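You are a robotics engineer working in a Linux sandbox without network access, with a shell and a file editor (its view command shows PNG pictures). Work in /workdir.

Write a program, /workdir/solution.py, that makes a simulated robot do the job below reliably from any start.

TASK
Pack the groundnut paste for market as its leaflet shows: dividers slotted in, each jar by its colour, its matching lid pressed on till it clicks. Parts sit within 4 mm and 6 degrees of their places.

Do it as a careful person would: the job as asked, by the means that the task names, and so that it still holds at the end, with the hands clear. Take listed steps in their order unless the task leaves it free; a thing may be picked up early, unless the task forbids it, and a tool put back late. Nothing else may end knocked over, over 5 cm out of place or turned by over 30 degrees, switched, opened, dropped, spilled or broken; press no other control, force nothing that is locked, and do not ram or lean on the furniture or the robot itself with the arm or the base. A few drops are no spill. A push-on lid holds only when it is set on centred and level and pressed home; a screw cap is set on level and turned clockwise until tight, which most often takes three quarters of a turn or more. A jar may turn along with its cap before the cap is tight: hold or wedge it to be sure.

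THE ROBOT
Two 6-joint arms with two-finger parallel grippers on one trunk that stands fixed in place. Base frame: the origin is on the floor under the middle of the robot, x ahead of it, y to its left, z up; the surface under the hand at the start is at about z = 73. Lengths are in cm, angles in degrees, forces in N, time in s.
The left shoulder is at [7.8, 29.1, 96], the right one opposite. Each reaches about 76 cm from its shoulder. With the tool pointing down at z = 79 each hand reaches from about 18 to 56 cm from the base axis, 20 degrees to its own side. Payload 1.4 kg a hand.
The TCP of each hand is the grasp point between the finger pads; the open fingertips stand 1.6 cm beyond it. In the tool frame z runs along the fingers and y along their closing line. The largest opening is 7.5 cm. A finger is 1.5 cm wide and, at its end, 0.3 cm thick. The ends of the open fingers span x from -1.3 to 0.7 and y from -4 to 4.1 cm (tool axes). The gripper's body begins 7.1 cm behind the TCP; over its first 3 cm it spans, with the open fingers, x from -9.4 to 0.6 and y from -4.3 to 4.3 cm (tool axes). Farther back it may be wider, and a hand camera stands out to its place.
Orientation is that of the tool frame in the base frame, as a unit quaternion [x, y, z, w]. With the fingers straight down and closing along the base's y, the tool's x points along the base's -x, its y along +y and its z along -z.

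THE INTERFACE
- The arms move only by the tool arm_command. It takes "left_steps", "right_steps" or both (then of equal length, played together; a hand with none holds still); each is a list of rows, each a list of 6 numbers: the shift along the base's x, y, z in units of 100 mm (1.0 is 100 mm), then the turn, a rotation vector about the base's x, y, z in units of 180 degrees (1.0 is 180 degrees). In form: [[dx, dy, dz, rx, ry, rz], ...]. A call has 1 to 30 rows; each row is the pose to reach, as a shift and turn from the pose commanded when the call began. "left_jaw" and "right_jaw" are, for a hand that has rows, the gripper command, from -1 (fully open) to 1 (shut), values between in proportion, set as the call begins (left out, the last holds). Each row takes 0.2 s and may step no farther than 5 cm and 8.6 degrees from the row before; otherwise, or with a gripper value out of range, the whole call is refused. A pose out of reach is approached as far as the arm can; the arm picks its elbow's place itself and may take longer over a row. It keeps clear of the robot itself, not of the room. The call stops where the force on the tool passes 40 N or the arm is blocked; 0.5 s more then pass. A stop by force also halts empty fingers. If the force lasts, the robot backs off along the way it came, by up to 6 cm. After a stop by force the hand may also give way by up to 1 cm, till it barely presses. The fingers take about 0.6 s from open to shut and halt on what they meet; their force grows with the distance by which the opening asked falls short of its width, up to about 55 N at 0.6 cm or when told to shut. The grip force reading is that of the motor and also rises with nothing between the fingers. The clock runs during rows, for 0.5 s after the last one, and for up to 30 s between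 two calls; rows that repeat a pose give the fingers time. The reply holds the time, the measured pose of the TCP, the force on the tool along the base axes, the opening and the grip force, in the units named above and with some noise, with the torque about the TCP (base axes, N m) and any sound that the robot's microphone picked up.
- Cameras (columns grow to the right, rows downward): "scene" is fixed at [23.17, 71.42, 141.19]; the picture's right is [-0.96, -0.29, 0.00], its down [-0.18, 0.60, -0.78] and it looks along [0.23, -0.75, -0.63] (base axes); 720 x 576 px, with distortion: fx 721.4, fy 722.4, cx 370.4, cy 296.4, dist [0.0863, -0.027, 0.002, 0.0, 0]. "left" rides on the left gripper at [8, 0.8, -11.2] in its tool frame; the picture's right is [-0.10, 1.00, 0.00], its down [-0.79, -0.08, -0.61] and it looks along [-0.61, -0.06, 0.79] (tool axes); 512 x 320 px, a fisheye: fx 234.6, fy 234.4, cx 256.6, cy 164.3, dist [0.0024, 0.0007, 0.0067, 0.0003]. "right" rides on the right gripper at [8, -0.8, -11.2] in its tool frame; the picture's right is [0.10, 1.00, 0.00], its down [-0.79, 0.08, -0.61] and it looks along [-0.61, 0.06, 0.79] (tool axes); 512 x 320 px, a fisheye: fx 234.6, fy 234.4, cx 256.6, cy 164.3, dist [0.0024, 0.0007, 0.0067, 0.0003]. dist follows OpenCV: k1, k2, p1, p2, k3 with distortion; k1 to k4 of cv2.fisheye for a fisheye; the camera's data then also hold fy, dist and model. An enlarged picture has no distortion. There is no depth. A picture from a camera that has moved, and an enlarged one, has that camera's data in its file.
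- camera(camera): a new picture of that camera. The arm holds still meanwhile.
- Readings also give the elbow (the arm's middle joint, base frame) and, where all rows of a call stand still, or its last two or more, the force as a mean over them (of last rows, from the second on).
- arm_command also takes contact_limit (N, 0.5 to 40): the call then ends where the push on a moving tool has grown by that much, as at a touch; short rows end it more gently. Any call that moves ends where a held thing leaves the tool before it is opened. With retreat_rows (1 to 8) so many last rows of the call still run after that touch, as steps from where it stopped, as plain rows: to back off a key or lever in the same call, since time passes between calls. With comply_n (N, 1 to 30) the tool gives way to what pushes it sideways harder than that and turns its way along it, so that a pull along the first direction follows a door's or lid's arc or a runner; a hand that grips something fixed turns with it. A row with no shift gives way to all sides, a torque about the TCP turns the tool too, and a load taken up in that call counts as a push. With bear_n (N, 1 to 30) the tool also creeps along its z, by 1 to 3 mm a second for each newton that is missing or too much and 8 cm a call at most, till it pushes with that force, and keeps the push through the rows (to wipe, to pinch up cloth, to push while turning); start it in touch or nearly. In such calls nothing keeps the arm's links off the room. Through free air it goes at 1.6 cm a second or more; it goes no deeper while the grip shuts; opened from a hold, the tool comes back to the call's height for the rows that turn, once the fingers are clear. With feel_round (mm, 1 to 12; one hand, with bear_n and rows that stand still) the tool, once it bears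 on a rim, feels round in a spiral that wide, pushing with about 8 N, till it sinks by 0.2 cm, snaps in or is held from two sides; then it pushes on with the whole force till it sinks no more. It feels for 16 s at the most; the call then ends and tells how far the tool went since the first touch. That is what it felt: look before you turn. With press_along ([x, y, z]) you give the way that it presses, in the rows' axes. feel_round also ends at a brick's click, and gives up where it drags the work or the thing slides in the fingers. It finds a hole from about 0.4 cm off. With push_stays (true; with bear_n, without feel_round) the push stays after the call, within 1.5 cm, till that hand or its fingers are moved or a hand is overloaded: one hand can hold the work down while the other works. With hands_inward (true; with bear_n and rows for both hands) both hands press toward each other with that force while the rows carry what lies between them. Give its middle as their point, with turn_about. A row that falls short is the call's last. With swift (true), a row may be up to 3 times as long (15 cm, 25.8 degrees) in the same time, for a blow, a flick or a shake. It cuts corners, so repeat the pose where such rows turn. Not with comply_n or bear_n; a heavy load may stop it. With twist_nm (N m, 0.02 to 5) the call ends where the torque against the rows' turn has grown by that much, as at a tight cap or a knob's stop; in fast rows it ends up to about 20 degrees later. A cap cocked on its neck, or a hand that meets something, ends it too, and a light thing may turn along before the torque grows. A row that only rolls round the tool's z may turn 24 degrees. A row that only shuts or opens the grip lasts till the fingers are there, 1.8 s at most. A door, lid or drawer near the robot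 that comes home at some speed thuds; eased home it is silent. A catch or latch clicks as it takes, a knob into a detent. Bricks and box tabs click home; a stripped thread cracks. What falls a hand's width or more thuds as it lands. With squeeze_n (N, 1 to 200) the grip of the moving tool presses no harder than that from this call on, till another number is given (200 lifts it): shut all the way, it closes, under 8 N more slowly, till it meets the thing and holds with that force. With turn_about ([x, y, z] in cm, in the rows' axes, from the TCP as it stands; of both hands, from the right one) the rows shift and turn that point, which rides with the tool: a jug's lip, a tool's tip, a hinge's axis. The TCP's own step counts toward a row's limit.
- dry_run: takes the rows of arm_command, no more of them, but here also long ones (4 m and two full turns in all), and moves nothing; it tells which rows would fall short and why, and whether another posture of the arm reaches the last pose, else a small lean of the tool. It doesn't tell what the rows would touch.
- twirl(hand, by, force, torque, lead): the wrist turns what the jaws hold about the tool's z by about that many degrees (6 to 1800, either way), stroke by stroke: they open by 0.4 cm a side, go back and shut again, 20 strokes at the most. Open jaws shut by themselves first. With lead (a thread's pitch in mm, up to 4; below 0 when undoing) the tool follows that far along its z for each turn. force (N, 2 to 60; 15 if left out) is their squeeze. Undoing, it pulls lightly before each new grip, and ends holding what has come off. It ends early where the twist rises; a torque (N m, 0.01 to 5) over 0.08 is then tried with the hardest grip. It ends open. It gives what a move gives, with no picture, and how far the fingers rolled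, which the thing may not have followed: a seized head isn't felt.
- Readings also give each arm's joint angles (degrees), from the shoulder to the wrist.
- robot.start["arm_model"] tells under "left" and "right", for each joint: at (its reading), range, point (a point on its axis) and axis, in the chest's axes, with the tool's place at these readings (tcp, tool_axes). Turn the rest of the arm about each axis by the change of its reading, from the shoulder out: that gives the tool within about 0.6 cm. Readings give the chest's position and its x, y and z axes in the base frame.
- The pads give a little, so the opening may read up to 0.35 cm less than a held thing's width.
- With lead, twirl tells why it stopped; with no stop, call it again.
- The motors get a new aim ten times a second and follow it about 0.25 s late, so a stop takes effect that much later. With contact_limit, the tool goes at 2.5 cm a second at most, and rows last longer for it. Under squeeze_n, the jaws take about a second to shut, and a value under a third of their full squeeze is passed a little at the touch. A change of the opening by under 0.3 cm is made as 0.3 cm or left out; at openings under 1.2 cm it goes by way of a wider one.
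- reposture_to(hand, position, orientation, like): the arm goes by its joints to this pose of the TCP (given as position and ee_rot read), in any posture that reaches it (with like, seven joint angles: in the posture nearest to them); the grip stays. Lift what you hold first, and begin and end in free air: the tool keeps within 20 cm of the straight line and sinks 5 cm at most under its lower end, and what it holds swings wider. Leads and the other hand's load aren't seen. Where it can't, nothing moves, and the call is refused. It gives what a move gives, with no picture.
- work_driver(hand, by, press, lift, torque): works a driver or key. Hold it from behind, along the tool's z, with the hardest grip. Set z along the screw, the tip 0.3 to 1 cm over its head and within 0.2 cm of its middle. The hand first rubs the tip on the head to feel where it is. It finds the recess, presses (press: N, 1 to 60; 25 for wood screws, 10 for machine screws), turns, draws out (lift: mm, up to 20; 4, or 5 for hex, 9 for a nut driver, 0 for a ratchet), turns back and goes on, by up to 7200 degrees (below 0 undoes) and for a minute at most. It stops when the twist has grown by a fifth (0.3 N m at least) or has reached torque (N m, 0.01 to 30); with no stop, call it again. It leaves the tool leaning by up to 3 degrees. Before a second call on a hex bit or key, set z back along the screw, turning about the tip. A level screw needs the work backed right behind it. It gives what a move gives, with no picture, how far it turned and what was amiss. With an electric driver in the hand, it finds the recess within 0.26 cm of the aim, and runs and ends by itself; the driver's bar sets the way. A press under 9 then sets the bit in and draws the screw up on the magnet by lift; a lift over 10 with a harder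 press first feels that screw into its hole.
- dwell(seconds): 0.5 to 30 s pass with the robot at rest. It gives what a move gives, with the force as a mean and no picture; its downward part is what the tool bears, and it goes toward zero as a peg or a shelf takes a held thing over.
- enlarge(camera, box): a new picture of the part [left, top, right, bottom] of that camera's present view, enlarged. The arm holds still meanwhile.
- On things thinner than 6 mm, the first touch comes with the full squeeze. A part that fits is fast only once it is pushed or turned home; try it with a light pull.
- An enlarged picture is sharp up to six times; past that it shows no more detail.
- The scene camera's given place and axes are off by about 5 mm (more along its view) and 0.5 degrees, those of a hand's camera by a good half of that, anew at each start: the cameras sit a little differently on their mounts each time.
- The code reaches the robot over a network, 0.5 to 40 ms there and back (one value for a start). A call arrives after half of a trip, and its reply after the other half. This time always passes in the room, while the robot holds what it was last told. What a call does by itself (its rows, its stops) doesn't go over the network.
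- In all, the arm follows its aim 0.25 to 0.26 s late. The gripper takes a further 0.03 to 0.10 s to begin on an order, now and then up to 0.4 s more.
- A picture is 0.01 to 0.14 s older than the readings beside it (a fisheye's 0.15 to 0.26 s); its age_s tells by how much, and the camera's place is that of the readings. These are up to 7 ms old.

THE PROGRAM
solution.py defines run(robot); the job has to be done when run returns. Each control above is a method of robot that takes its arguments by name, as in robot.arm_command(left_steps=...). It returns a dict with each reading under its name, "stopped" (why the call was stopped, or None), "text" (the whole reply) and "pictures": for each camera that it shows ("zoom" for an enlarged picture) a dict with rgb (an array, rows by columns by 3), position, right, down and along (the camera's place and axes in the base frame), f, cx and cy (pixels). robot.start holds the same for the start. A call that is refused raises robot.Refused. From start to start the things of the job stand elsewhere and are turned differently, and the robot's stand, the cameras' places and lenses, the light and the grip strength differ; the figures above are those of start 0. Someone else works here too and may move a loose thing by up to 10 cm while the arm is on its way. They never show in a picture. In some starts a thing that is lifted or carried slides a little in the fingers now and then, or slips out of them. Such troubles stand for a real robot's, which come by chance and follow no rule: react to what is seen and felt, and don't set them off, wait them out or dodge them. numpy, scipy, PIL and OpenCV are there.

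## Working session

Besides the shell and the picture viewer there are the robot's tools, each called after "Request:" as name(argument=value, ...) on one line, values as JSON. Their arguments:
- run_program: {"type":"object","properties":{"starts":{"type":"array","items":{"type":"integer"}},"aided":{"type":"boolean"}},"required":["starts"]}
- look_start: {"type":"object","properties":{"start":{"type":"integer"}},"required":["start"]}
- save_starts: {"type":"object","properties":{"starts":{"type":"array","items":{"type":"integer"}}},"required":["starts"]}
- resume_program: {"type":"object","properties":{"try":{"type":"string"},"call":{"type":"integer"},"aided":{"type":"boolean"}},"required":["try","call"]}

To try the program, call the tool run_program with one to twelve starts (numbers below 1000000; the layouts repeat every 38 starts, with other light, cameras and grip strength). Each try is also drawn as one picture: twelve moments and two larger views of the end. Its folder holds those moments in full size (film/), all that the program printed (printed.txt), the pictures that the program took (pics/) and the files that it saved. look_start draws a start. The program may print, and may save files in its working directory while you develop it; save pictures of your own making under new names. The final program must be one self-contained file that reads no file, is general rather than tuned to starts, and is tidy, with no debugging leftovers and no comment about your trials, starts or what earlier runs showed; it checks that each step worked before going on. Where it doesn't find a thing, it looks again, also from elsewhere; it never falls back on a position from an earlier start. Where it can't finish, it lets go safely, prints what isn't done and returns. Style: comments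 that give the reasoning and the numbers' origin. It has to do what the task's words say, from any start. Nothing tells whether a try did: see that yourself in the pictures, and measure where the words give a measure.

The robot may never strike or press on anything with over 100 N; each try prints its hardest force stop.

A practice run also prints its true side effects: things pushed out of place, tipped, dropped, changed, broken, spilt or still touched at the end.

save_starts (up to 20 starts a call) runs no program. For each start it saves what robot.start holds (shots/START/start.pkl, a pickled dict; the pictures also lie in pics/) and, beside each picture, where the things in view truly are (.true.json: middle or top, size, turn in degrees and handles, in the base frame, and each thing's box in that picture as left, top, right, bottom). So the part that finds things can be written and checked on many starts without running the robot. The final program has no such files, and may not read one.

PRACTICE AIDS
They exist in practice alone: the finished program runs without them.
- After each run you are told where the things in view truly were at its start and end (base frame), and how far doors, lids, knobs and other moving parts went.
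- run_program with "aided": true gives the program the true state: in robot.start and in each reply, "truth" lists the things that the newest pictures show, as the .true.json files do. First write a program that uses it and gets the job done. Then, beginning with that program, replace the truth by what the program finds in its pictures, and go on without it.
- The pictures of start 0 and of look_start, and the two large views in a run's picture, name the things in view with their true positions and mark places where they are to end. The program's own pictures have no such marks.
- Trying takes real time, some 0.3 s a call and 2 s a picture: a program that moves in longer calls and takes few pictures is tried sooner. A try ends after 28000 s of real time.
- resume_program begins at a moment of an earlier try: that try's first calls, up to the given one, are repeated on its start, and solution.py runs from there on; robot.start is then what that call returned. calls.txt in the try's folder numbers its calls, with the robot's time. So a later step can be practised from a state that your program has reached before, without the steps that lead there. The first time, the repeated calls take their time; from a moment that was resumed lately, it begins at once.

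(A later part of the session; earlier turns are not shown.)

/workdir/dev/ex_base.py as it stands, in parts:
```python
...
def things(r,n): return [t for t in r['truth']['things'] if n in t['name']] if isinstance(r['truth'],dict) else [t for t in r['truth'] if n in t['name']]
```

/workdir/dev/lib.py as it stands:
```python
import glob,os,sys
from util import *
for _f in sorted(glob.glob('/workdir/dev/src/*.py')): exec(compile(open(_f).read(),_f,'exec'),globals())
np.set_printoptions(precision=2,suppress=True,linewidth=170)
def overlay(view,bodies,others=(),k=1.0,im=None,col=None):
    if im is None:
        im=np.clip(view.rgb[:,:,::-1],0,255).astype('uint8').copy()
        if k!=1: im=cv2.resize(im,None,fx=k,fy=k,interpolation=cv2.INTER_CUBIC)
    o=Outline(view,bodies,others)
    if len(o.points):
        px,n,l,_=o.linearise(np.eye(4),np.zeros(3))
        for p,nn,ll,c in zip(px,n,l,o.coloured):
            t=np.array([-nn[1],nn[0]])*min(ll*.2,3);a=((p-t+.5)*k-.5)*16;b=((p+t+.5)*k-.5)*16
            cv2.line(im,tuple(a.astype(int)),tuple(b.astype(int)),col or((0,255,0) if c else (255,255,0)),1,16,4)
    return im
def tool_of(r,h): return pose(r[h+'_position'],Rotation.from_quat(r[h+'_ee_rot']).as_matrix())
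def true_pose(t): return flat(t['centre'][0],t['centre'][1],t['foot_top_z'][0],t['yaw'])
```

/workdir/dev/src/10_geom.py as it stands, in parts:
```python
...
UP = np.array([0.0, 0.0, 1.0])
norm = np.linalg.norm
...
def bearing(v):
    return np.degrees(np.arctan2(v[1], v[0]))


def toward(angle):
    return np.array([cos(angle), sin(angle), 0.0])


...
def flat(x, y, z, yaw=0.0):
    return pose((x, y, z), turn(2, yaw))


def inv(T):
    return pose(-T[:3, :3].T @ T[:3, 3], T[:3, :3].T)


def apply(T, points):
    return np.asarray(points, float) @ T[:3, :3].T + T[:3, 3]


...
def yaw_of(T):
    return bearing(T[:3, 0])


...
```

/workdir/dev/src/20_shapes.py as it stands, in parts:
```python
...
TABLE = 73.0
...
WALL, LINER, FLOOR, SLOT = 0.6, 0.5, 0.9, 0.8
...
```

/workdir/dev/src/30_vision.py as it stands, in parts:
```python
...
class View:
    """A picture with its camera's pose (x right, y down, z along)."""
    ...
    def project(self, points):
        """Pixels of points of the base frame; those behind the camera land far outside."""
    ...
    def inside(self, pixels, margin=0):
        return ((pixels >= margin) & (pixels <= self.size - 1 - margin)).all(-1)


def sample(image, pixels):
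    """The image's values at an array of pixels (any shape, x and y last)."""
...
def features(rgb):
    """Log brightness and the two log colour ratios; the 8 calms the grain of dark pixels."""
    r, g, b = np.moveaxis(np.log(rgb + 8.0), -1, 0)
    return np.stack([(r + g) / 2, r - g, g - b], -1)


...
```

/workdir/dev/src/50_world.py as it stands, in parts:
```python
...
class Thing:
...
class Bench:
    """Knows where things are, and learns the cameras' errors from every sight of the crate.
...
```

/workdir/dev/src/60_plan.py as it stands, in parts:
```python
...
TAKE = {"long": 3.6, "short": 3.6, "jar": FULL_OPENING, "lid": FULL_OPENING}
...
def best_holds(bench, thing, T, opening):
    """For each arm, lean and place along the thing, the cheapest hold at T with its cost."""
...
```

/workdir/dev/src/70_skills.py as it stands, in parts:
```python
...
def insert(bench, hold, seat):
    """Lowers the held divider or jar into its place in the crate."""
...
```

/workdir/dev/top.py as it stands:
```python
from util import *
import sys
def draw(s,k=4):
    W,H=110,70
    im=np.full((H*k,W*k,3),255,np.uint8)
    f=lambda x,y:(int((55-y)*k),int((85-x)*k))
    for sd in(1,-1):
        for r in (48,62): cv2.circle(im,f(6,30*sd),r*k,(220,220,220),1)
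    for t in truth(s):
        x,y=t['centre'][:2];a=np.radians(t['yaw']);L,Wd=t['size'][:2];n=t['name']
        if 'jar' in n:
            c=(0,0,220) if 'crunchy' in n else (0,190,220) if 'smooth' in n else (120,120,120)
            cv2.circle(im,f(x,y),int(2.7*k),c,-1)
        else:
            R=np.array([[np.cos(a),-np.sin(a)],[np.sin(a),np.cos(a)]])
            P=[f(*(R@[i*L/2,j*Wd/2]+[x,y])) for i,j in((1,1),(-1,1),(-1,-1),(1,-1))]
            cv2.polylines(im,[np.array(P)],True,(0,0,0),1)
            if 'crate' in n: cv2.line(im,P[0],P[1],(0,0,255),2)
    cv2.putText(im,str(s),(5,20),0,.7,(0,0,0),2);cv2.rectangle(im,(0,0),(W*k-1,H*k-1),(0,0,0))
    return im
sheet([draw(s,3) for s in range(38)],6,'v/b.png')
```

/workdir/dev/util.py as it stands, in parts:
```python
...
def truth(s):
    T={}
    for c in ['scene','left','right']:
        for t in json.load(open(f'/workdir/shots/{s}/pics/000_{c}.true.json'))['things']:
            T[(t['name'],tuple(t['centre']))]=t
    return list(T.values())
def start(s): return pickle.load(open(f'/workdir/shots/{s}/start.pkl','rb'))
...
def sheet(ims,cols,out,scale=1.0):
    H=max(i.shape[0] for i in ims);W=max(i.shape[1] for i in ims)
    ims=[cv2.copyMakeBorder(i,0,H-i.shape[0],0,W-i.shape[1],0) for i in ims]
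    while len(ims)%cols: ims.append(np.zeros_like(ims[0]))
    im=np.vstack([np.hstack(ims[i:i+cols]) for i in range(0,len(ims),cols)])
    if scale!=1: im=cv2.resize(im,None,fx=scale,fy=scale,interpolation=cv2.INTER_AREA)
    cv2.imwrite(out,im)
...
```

```bash
cd /workdir/dev; cat util.py | head -60; cat > reach.py <<'E'
from lib import *
class FB:
    pass
class FR:
    def __init__(s,st): s.start=st
def bench_of(s):
    b=Bench(FR(start(s)))
    for t in truth(s):
        T=true_pose(t);n=t['name']
        if 'crate' in n: b.crate=Thing('crate',T);b.things.append(b.crate)
        elif 'divider' in n: b.things.append(Thing(n.split()[0],T))
        elif 'paste jar' in n: b.things.append(Thing('jar',T,'red' if 'crunchy' in n else 'yellow'))
        elif 'lid' in n: b.things.append(Thing('lid',T,'red'))
    d=[t for t in b.things if t.kind in('long','short')];m=np.mean([t.T[:3,3] for t in d],0)
    b.things.append(Thing('rack',flat(m[0],m[1],TABLE,yaw_of(d[0].T))))
    return b
def sig(h):
    out=''
    for n in ('left','right'):
        t=[k[1] for k in h if k[0].name==n]
        out+=f'{n[0].upper()}{min(t)}' if t else ''
    return out or '--'
if __name__=='__main__':
  for s in range(38):
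    b=bench_of(s);C=b.crate.T
    o=f'{s:2d} ({C[0,3]:.0f},{C[1,3]:.0f},{yaw_of(C):.0f}) n{len(b.things)} '
    for k in ('long','short','jar','lid'):
        o+=k[0]+':'+','.join(sig(best_holds(b,t,t.T,TAKE[k])) for t in b.things if t.kind==k)+' '
    o+='| '
    t=Thing('long',C);o+=sig(best_holds(b,t,C@flat(0,0,FLOOR),1.8))+' '
    t=Thing('short',C);o+=','.join(sig(best_holds(b,t,C@flat(x,0,FLOOR,90),1.8)) for x in(-3.3,3.3))+' '
    t=Thing('lid',C,'red');o+=','.join(sig(best_holds(b,t,C@flat(x,y,FLOOR+5),6.2)) for y in (3.3,-3.3) for x in(-6.6,0,6.6))
    print(o)
E
time python3 reach.py
```

```text
import json,pickle,numpy as np,cv2
def truth(s):
    T={}
    for c in ['scene','left','right']:
        for t in json.load(open(f'/workdir/shots/{s}/pics/000_{c}.true.json'))['things']:
            T[(t['name'],tuple(t['centre']))]=t
    return list(T.values())
def start(s): return pickle.load(open(f'/workdir/shots/{s}/start.pkl','rb'))
def loadpic(f):
    d=json.load(open(f.replace('.png','.json')))
    d={k:(np.array(v) if isinstance(v,list) else v) for k,v in d.items()}
    d['rgb']=cv2.imread(f)[:,:,::-1].copy(); return d
def sheet(ims,cols,out,scale=1.0):
    H=max(i.shape[0] for i in ims);W=max(i.shape[1] for i in ims)
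    ims=[cv2.copyMakeBorder(i,0,H-i.shape[0],0,W-i.shape[1],0) for i in ims]
    while len(ims)%cols: ims.append(np.zeros_like(ims[0]))
    im=np.vstack([np.hstack(ims[i:i+cols]) for i in range(0,len(ims),cols)])
    if scale!=1: im=cv2.resize(im,None,fx=scale,fy=scale,interpolation=cv2.INTER_AREA)
    cv2.imwrite(out,im)
def plot(series,size=(520,380),title='',eq=False):
    """series: list of (x,y,colour,line?)"""
    W,H=size;im=np.full((H,W,3),255,np.uint8)
    X=np.concatenate([np.asarray(s[0],float) for s in series]);Y=np.concatenate([np.asarray(s[1],float) for s in series])
    x0,x1,y0,y1=X.min(),X.max()+1e-9,Y.min(),Y.max()+1e-9
    f=lambda x,y:(int(45+(x-x0)/(x1-x0)*(W-60)),int(H-25-(y-y0)/(y1-y0)*(H-50)))
    for t in np.linspace(0,1,5):
        x=x0+t*(x1-x0);y=y0+t*(y1-y0)
        cv2.line(im,f(x,y0),f(x,y1),(225,)*3);cv2.line(im,f(x0,y),f(x1,y),(225,)*3)
        cv2.putText(im,'%.2f'%x,(f(x,y0)[0]-18,H-8),0,.4,(0,0,0));cv2.putText(im,'%.2f'%y,(0,f(x0,y)[1]),0,.4,(0,0,0))
    for s in series:
        P=[f(a,b) for a,b in zip(s[0],s[1])]
        if len(s)<4 or s[3]: cv2.polylines(im,[np.array(P)],False,s[2],1,16)
        for p in P: cv2.circle(im,p,2,s[2],-1)
    cv2.putText(im,title,(50,15),0,.5,(0,0,0));return im
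 0 (51,2,-89) n17 l:L5R5 s:L5R5,L5R5 j:L26,L5,L5R26,L26,L5R45,L5R45 l:R19,L45R5,L48R5,R32,R5,L19R5 | L5R19 L5R26,L19R12 L19R37,L26R32,L32R26,L5R26,L12R19,L26R5
 1 (52,-8,-90) n17 l:L5R5 s:L5R5,L5R5 j:L26R37,L5R37,L5R5,L37,L5R26,L5R26 l:R37,R5,R5,R19,R5,L32R5 | L26R5 L26R5,L37R5 L32R26,L37R19,L48R12,L19R12,L26R5,L37R5
 2 (56,-10,-89) n17 l:L5R5 s:L5R5,L12R5 j:L45,L12,L5R19,L45,L26R45,L5R37 l:R37,R5,R5,R37,R12,L37R5 | R12 L37R19,R12 L41R32,L48R26,R26,L26R19,L37R12,L45R5
 3 (49,2,-93) n17 l:L5R5 s:L5R5,L5R5 j:L26,L5,L5R26,L5,L5R41,L5R45 l:R5,L26R5,L37R5,L45R5,R5,L12R5 | L5R5 L5R19,L12R5 L19R32,L19R26,L26R19,L5R26,L5R12,L19R5
 4 (46,12,-90) n17 l:L5R5 s:L5R5,L5R5 j:L19,L5,L5R45,L5,L5,L5R37 l:R32,L32R5,L5R5,L32R37,L19R5,L5R5 | L5R19 L5R37,L5R19 L5R45,L5R37,L12R26,L5R37,L5R26,L5R12
 5 (52,12,-90) n17 l:L5R5 s:L5R5,L5R12 j:L32,L5,L5R45,L19,L5,L5 l:R26,L32R5,L19R5,L48R37,L45R5,L5R5 | L5R32 L5,L5R32 L12,L19R41,L26R32,L5R41,L5R32,L5R26
 6 (40,12,-87) n17 l:L5R5 s:L5R5,L5R5 j:L12R45,L5,L5R32,L5,L5R48,L5R48 l:L41R5,L5R5,L5R5,L32R19,L19R5,L5R5 | L5R5 L5R26,L5R5 L5R37,L5R26,L5R19,L5R26,L5R19,L5R5
 7 (56,-10,-90) n17 l:L5R5 s:L5R5,L5R5 j:L37,L26,L5R19,L45,L19R37,L5R19 l:R26,R5,R5,R41,R5,L48R5 | L48R19 L37R19,R12 L41R32,L48R26,R26,L26R19,L37R19,L45R5
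 8 (45,12,-89) n17 l:L5R5 s:L5R5,L5R5 j:L19,L5,L5R37,L19,L5,L5 l:R19,L19R5,L12R5,L45R26,L32R5,L5R5 | L5R19 L5R37,L5R19 L5R41,L5R32,L5R26,L5R32,L5R26,L5R12
 9 (56,2,-90) n17 l:L5R5 s:L5R5,L5R5 j:L41,L5,L5R32,--,L5R45,L5R45 l:--,L48R5,L37R5,R32,R26,L19R5 | L32R37 L19R32,L32R26 L32R45,L37R37,L41R32,L19R37,L26R26,L32R19
10 (50,5,-92) n17 l:L5R5 s:L5R5,L5R5 j:L26,L5,L5R37,L26,L5,L5R32 l:R45,L32R5,L19R5,L45R19,R5,L5R5 | L5R12 L5R26,L12R12 L12R41,L19R32,L26R26,L5R32,L5R19,L12R5
11 (50,2,1) n17 l:L5R5 s:L5R5,L5R5 j:L26,L5,L5R32,L26,L5,L5R45 l:R19,L5R5,L5R5,L41R5,L32R5,L5R5 | L5R5 L5R12,L26R32 L5R19,L12R26,L26R37,L5R5,L19R19,L32R32
12 (52,11,-89) n17 l:L5R5 s:L5R5,L5R5 j:L19,L5,L5R48,L26,L5,L5 l:R32,L19R5,L26R5,R37,L37R5,L5R5 | L5R32 L5,L5R32 L12,L19R41,L26R32,L5R41,L5R32,L5R26
13 (56,7,-87) n17 l:L5R5 s:L5R5,L5R5 j:L48,L37,L5R32,L37,L5,L5 l:R45,L45R12,L37R5,--,R19,L26R5 | L12R45 L12R41,L19R32 L26,L32R45,L37R37,L5R41,L19R32,L26R26
14 (49,12,-89) n17 l:L5R5 s:L5R5,L5R5 j:L5,L5,L5R45,L5,L5,L5 l:R19,L26R5,L5R5,L41R26,L19R5,L5R5 | L5R26 L5,L5R26 L5R48,L5R41,L19R32,L5R41,L5R32,L5R19
15 (61,-1,174) n17 l:L5R5 s:L5R5,L5R5 j:L32,L5,L5R32,L37,L5R48,L5R45 l:R41,R5,L41R5,R26,R5,L26R5 | L26R26 --,R41 R48,L41R37,L32R26,--,L37R41,L26R32
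16 (48,-9,-97) n17 l:L5R5 s:L5R5,L5R5 j:L19R41,L5R32,L5R5,L5,L5R26,L5R12 l:R26,R5,R5,R5,R5,L32R5 | L26R5 L19R5,L32R5 L26R19,L32R5,L41R5,L12R5,L26R5,L32R5
17 (46,-8,-90) n17 l:L5R5 s:L5R5,L5R5 j:L37R37,L5R48,L5R5,L26R45,L5R26,L5R5 l:R5,R5,R5,R12,R5,L26R5 | L12R5 L12R5,L32R5 L19R19,L32R5,L41R5,L5R5,L19R5,L32R5
18 (55,6,-90) n17 l:L5R5 s:L5R5,L5R5 j:L45,L5,L5R32,L26,L5,L5 l:--,R48,L37R5,R26,R19,L26R5 | L12R37 L12R41,L19R26 L26,L26R41,L32R32,L5R37,L12R32,L26R19
19 (46,-8,-90) n17 l:L5R5 s:L5R5,L5R5 j:L45R32,L5R48,L5R5,L26R45,L5R26,L5R26 l:R26,R5,L41R5,R5,R5,L19R5 | L12R5 L12R5,L32R5 L19R19,L32R5,L41R5,L5R5,L19R5,L32R5
20 (46,6,-90) n17 l:L5R5 s:L5R5,L5R5 j:L19,L5,L5R37,L5,L5R41,L5 l:R19,L26R5,L5R5,L32R41,L32R5,L5R5 | L5R5 L5R26,L5R12 L5R37,L12R26,L19R19,L5R26,L5R19,L5R5
21 (45,6,-95) n17 l:L5R5 s:L5R5,L5R5 j:L5,L5,L5R37,L26,L5R41,L5 l:R19,L19R5,L32R5,L32R5,L45R5,L12R5 | L5R5 L5R26,L5R5 L5R32,L5R26,L19R12,L5R26,L5R12,L5R5
22 (42,-4,-90) n17 l:L5R5 s:L5R5,L5R5 j:L5R41,L5R37,L5R5,L5,L5R26,L5R5 l:R5,L37R5,L32R5,L32R19,R5,L19R5 | L5R5 L5R5,L5R5 L5R12,L19R5,L26R5,L5R5,L5R5,L19R5
23 (52,2,-90) n17 l:L5R5 s:L5R5,L5R5 j:L26,L5,L5R26,L26,L5R41,L5R41 l:R19,L45R5,L37R5,R32,R5,L19R5 | L5R12 L12R26,L19R12 L19R37,L26R32,L32R26,L5R26,L12R19,L26R5
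24 (60,4,161) n17 l:L5R5 s:L5R5,L5R5 j:L32,L5,L5R41,L32,L5,L5 l:--,L37R5,L45R5,R32,R19,L19R5 | L19 R48,R37 L48R45,L32R37,L19R26,L45,L32R48,L19R37
25 (59,-5,-171) n17 l:L5R5 s:L5R5,L5R5 j:L48,L19,L5R19,L41,L5R26,L19R48 l:R26,R5,R5,R32,R5,L32R5 | L37R12 --,L37 R41,L45R32,L37R19,L45R45,L37R32,L26R19
26 (62,6,-90) n17 l:L5R12 s:L5R5,L5R12 j:--,L5,L5R41,L41,L19,L5 l:R41,R32,L45R5,--,R5,L32R5 | -- L26,L32R41 L37,L41,L45R45,L26,L26R41,L32R32
27 (50,2,0) n17 l:L5R5 s:L5R5,L5R5 j:L19,L5,L5R26,L19,L5R32,L5R32 l:R5,L26R5,L32R5,R19,L41R5,L12R5 | L5R5 L5R12,L26R32 L5R19,L12R26,L26R37,L5R5,L19R19,L32R32
28 (47,1,-93) n17 l:L5R5 s:L5R5,L5R5 j:L5R48,L5,L5R19,L12,L5R32,L5R37 l:R37,L32R5,L41R5,L45R5,R5,L19R5 | L5R5 L5R12,L12R5 L12R32,L19R19,L26R12,L5R19,L5R5,L19R5
29 (46,-3,-89) n17 l:L5R5 s:L5R5,L5R5 j:L5R41,L5R41,L5R5,L5,L5R19,L5R26 l:R12,L48R5,R5,R12,R5,L26R5 | L5R5 L5R5,L19R5 L12R26,L26R12,L32R5,L5R5,L12R5,L26R5
30 (57,11,-84) n17 l:L5R12 s:L5R5,L5R5 j:L26,L5,L5,L37,L5,L5 l:R45,L37R26,L5R5,R45,L37R5,L5R5 | L12 L12,L19R37 L26,L26,L32R45,L5R48,L12R37,L26R32
31 (56,6,-90) n17 l:L5R5 s:L5R5,L5R5 j:L37,L5,L5R41,L19,L5,L5 l:R41,L48R12,L32R5,--,R19,L5R5 | L26R45 L12,L19R32 L26,L32R45,L37R37,L12R41,L19R32,L26R26
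32 (46,-10,-88) n17 l:L5R5 s:L5R5,L5R5 j:L32R41,L5R32,L5R5,L5,L12R26,L5R5 l:R5,R5,R5,R19,R5,L41R5 | L12R5 L19R5,L32R5 L26R12,L32R5,L41R5,L5R5,L26R5,L32R5
33 (60,6,-85) n17 l:L5R5 s:L5R5,L5R5 j:L37,L5,L5R37,L26,L5,L5R48 l:--,L37R12,L19R5,R41,R5,L26R5 | L45 L26,L32R37 L32,L37,L45R45,L19R45,L26R37,L32R32
34 (45,2,-89) n17 l:L5R5 s:L5R5,L5R5 j:L26,L5R48,L5R12,L5,L5R32,L5R37 l:R5,L45R5,L37R5,L32R32,L41R5,L19R5 | L5R5 L5R12,L5R5 L5R26,L12R19,L26R5,L5R19,L5R5,L12R5
35 (52,6,-90) n17 l:L5R5 s:L5R5,L5R5 j:L26,L5,L5R26,L32,L5R48,L5R48 l:R12,L37R5,L26R5,L48R37,L45R5,L26R5 | L5R26 L5R32,L12R19 L19R45,L19R37,L26R26,L5R37,L5R26,L19R19
36 (56,-5,-89) n17 l:L5R5 s:L5R5,L5R5 j:L48,L12,L5R32,L41,L26R48,L5R45 l:R45,R5,R5,R37,R5,L19R5 | L37R26 L26R26,L41R12 L32R37,L41R32,R26,L26R26,L32R19,L41R12
37 (48,6,-86) n17 l:L5R5 s:L5R5,L5R5 j:L5,L5,L5R32,L37,L5R45,L5 l:R12,L26R5,L5R5,L41R5,L32R5,L5R5 | L5R12 L5R26,L5R12 L5R37,L19R32,L26R26,L5R26,L5R19,L12R5
real	0m37.781s
user	0m37.660s
sys	0m0.145s
```

```bash
cd /workdir/dev; python3 top.py
```

```text
(no output)
```

View /workdir/dev/v/b.png

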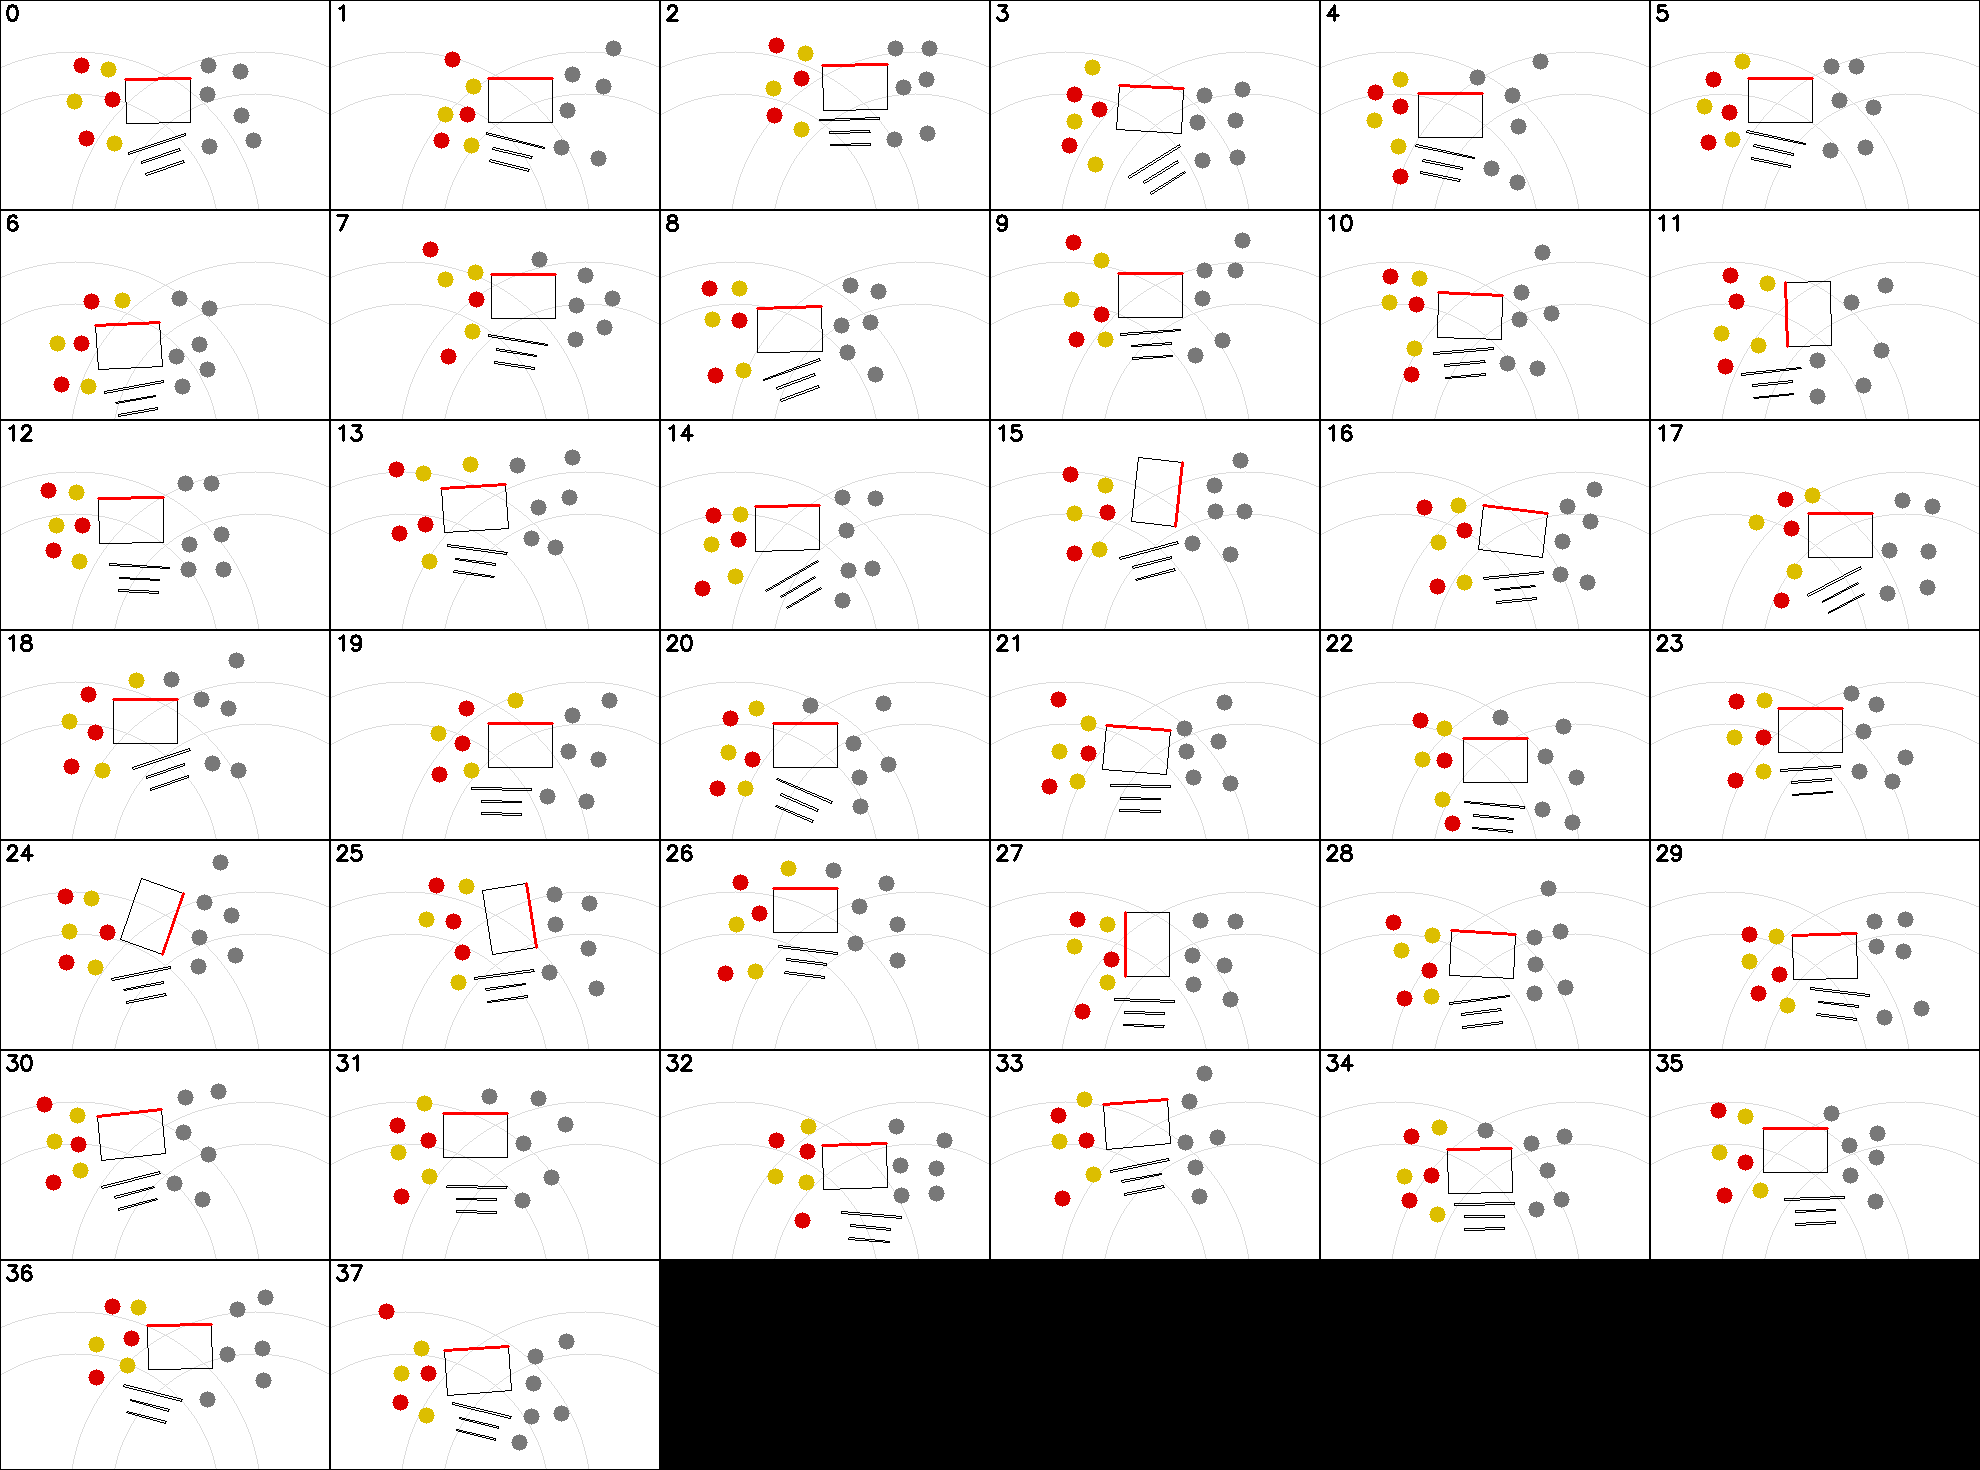

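```bash
cd /workdir/dev; cat > c1.py <<'E'
from reach import *
R={}
for s in range(40):
    b=bench_of(s);v=View(start(s)['pictures']['scene']);tone=features(v.rgb);eye=v.T[:3,3]
    g=np.array([(x,y,TABLE) for x in range(25,66,2) for y in range(-30,31,2)]);px=v.project(g);t=sample(tone,px[v.inside(px)]);t0=np.median(t[t[:,1]>0.1],0)
    R.setdefault('table',[]).append(t0)
    def add(k,P):
        px=v.project(np.array(P))
        if v.inside(px).all():
            c=np.median(sample(tone,px),0)
            if k=='foil' or not (c[1]<0.1 and c[2]<0): R.setdefault(k,[]).append(c-t0)
    for t in b.things:
        p=t.T[:3,3];a=bearing(eye-p)
        if t.kind=='lid':
            P=[p+1.6*UP+toward(x) for x in range(0,360,45)];c=np.median(sample(tone,v.project(np.array(P))),0)-t0
            if max(c[1],c[2])>.3: add('lid red' if c[1]>c[2] else 'lid yel',P)
        if t.kind=='jar':
            add('lab '+t.colour,[p+z*UP+2.7*toward(a+x) for x in(-40,-20,0,20,40) for z in (2,3,3.8)]);add('foil',[p+6.2*UP+toward(x) for x in range(0,360,45)])
            add('paste',[p+5.5*UP+2.35*toward(a+x) for x in(-40,-20,0,20,40)])
    R.setdefault('eye',[]).append(eye)
    m=[t for t in b.things if t.kind=='rack'][0].T;L=[t for t in b.things if t.kind=='long'][0]
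    R.setdefault('long in rack',[]).append(apply(inv(m),L.T[:3,3]));R.setdefault('rack in crate',[]).append(np.r_[m[:2,3],yaw_of(m)])
    for t in b.things: R.setdefault('pos '+t.kind,[]).append(t.T[:3,3])
for k,x in R.items():
    x=np.array(x);print(k,len(x),*[np.percentile(x,q,axis=0) for q in((0,5,50,95,100))])
E
python3 c1.py; python3 - <<'E'
import sys;sys.path.insert(0,'/workdir/dev')
from util import *
sheet([cv2.imread(f'/workdir/shots/{s}/pics/000_scene.png') for s in (1,2,5,9,13,15,18,24,26,31,33,36)],4,'/workdir/dev/v/a.png',.55)
E
```

```text
table 40 [4.2  0.15 0.03] [4.35 0.21 0.12] [4.51 0.28 0.18] [4.71 0.32 0.25] [4.89 0.42 0.33]
lab yellow 104 [-0.54 -0.24 -0.28] [-0.01 -0.05  0.05] [0.32 0.   0.9 ] [0.54 0.06 1.16] [0.9  0.09 1.44]
foil 240 [-0.8  -0.32 -0.4 ] [-0.41 -0.29 -0.34] [ 0.53 -0.25 -0.27] [ 0.79 -0.11 -0.11] [ 0.93 -0.01 -0.01]
paste 178 [-1.18 -0.28 -0.31] [-0.04 -0.19 -0.24] [0.25 0.04 0.12] [0.57 0.15 0.39] [0.73 0.52 0.75]
lab red 107 [-0.42 -0.23 -0.3 ] [-0.32 -0.08 -0.22] [-0.03  0.42 -0.12] [0.32 0.7  0.06] [0.65 0.8  0.21]
lid yel 95 [ 0.08 -0.25  0.36] [ 0.41 -0.11  0.54] [ 0.66 -0.03  0.84] [ 0.85 -0.    1.07] [0.94 0.01 1.15]
lid red 101 [-0.56  0.3  -0.32] [-0.04  0.42 -0.24] [ 0.14  0.71 -0.21] [ 0.31  0.8  -0.13] [ 0.38  0.89 -0.  ]
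eye 40 [ -84.92 -136.15  132.52] [ -42.95 -108.22  140.96] [ 12.89  14.79 163.51] [ 27.22 125.52 208.25] [ 36.36 145.79 222.55]
long in rack 40 [-0.09  4.13  0.8 ] [-0.07  4.16  0.8 ] [-0.01  4.21  0.8 ] [0.05 4.24 0.8 ] [0.07 4.26 0.8 ]
rack in crate 40 [  21.83  -15.1  -113.  ] [  25.64   -8.48 -104.05] [ 32.5    1.37 -88.5 ] [ 41.07  13.81 -61.9 ] [ 44.27  14.13 -58.  ]
pos crate 40 [ 39.7 -10.1  73. ] [44.45 -9.53 73.  ] [51.3  2.2 73. ] [60.33 11.81 73.  ] [61.5 12.5 73. ]
pos long 40 [ 26.  -15.5  73.8] [29.84 -8.37 73.8 ] [36.6  2.7 73.8] [45.27 12.91 73.8 ] [48.4 14.6 73.8]
pos short 80 [ 17.7 -15.1  73.8] [ 22.56 -10.02  73.8 ] [30.05  1.35 73.8 ] [40.1  13.81 73.8 ] [44.3 14.9 73.8]
pos jar 240 [20.6 -6.8 73. ] [30.08  7.3  73.  ] [49.6 23.  73. ] [68.31 36.61 73.  ] [75.5 40.7 73. ]
pos lid 240 [ 20.9 -39.9  73. ] [ 28.75 -36.22  73.  ] [ 49.2 -19.7  73. ] [69.52 -5.08 73.  ] [77.4  4.8 73. ]
pos rack 40 [ 21.83 -15.1   73.  ] [25.64 -8.48 73.  ] [32.5   1.37 73.  ] [41.07 13.81 73.  ] [44.27 14.13 73.  ]
```

View /workdir/dev/v/a.png

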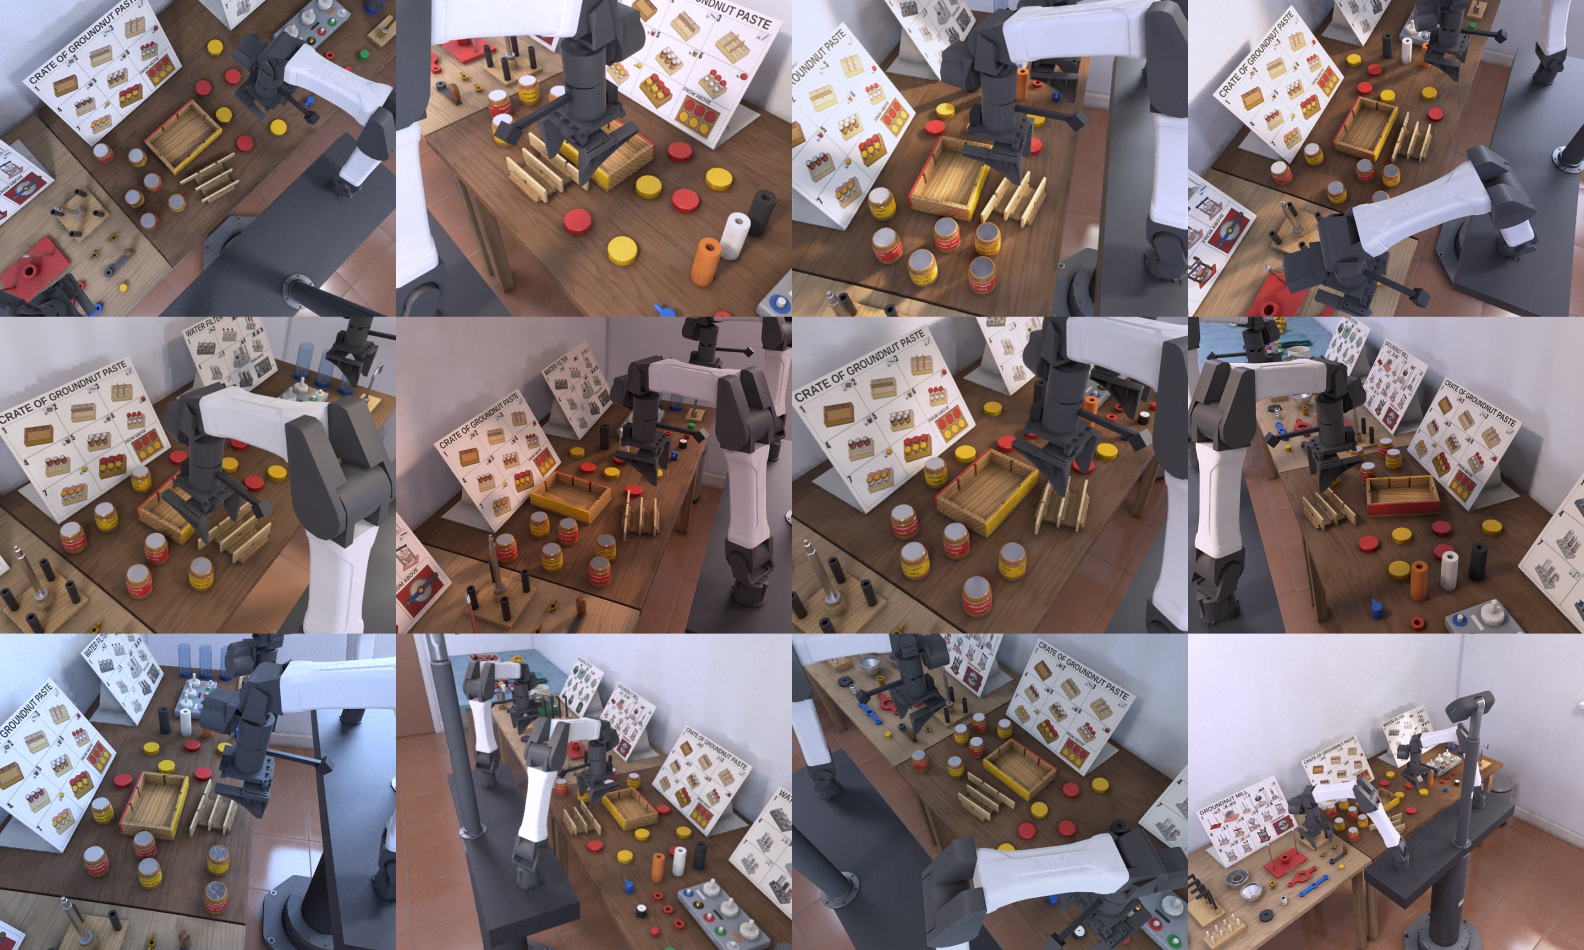

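```bash
cd /workdir/dev; cat > c2.py <<'E'
from reach import *
ims=[]
xs,ys=np.meshgrid(np.arange(105,5,-.33),np.arange(60,-60,-.33),indexing='ij')
for s,cam in [(6,'left'),(6,'right'),(6,'scene'),(22,'scene'),(26,'left'),(26,'right'),(26,'scene'),(1,'scene'),(19,'scene'),(20,'scene'),(33,'scene'),(34,'scene')]:
    v=View(start(s)['pictures'][cam]);px=v.project(np.dstack([xs,ys,xs*0+TABLE]));im=(sample(v.rgb,px)*v.inside(px)[...,None])[...,::-1].astype('uint8').copy()
    for t in bench_of(s).things: cv2.circle(im,(int((60-t.T[1,3])/.33),int((105-t.T[0,3])/.33)),8,(0,255,0),1)
    for x in range(10,101,10): cv2.putText(im,str(x),(0,int((105-x)/.33)),0,.35,(0,255,255))
    cv2.putText(im,f'{s} {cam}',(30,15),0,.5,(0,255,0));ims.append(im)
sheet(ims,4,'v/a.png')
E
python3 c2.py
```

```text
(no output)
```

View /workdir/dev/v/a.png

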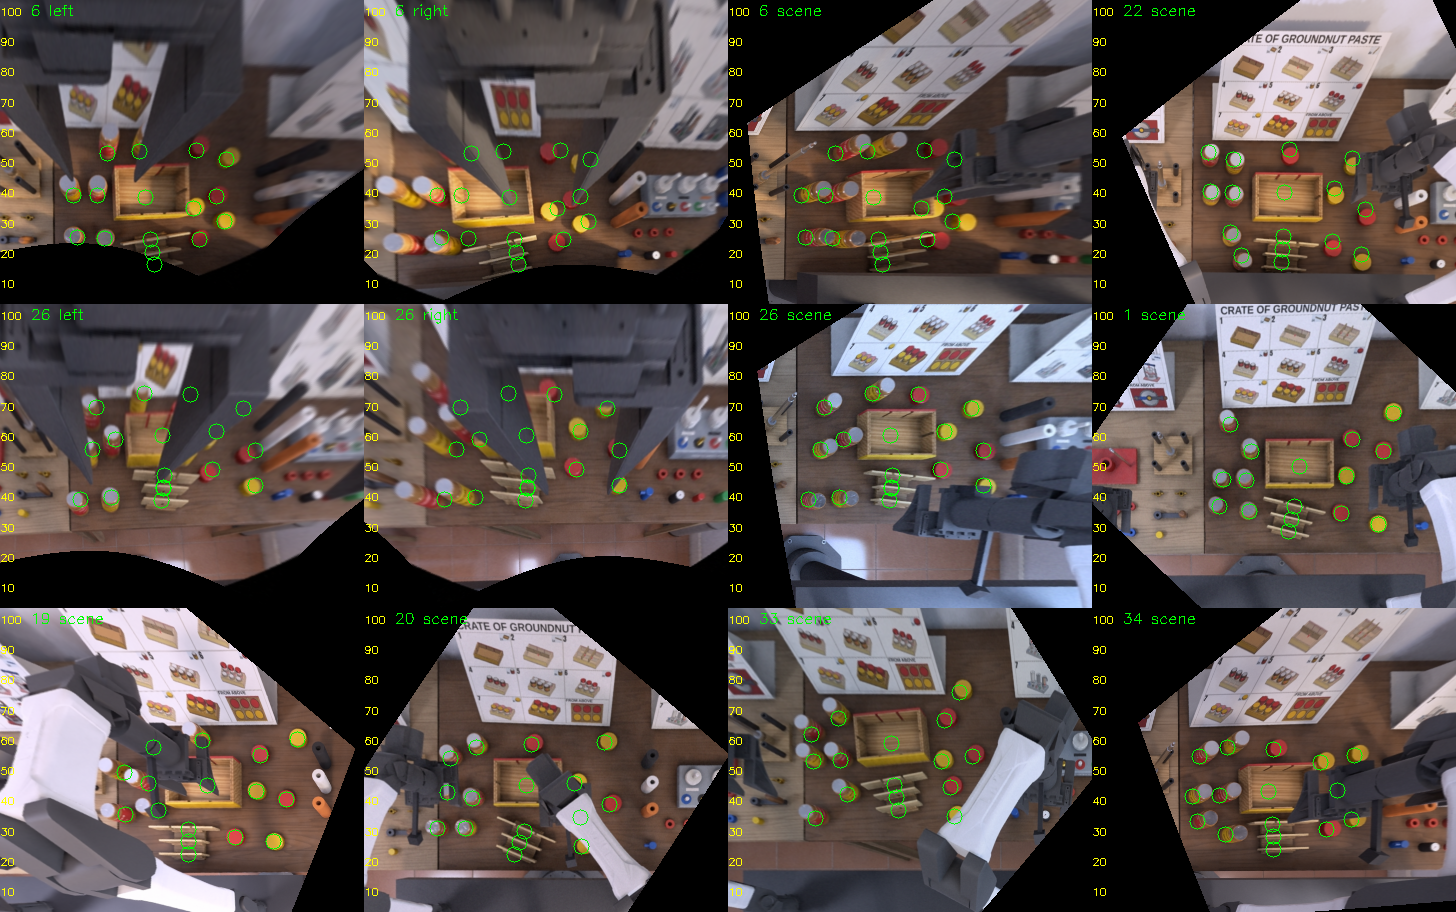

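```bash
cd /workdir/dev; cat > c3.py <<'E'
from reach import *
from scipy.optimize import least_squares
v=View(start(0)['pictures']['scene'])
def on(px,ax,val):
    f=lambda u:np.insert(u,ax,val)
    return f(least_squares(lambda u:v.project(f(u))-px,np.delete([60.,0,80],ax)).x)
a=on((104,431),2,73);b=on((244,243),2,73);c=on((126,82),1,b[1]);print(a,b,c,bearing((c-b)[[2,0]]),norm(c-b))
print(start(0)['pictures']['left'].keys())
import json;print(json.load(open(sorted(glob.glob('/workdir/runs/020_start3/pics/*zoom*.json'))[0])))
E
python3 c3.py; ls ../runs/020_start3/pics | head -5; python3 -c "
import cv2,glob
print(cv2.imread(sorted(glob.glob('/workdir/runs/020_start3/pics/*zoom*.png'))[0]).shape)"
```

```text
[71.16 24.35 73.  ] [ 71.95 -17.31  73.  ] [ 87.57 -17.31  98.41] 31.583429470856004 29.827953973529198
dict_keys(['position', 'right', 'down', 'along', 'f', 'cx', 'cy', 'fy', 'dist', 'model', 'age_s', 'rgb'])
{'position': [34.76, 11.75, 97.6], 'right': [0.6328, 0.7741, 0.0178], 'down': [0.5162, -0.439, 0.7355], 'along': [0.5771, -0.4562, -0.6774], 'f': 276.5, 'cx': 257.3, 'cy': 326.1, 'age_s': 0.237}
000_left.json
000_left.png
000_right.json
000_right.png
000_scene.json
(512, 512, 3)
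```

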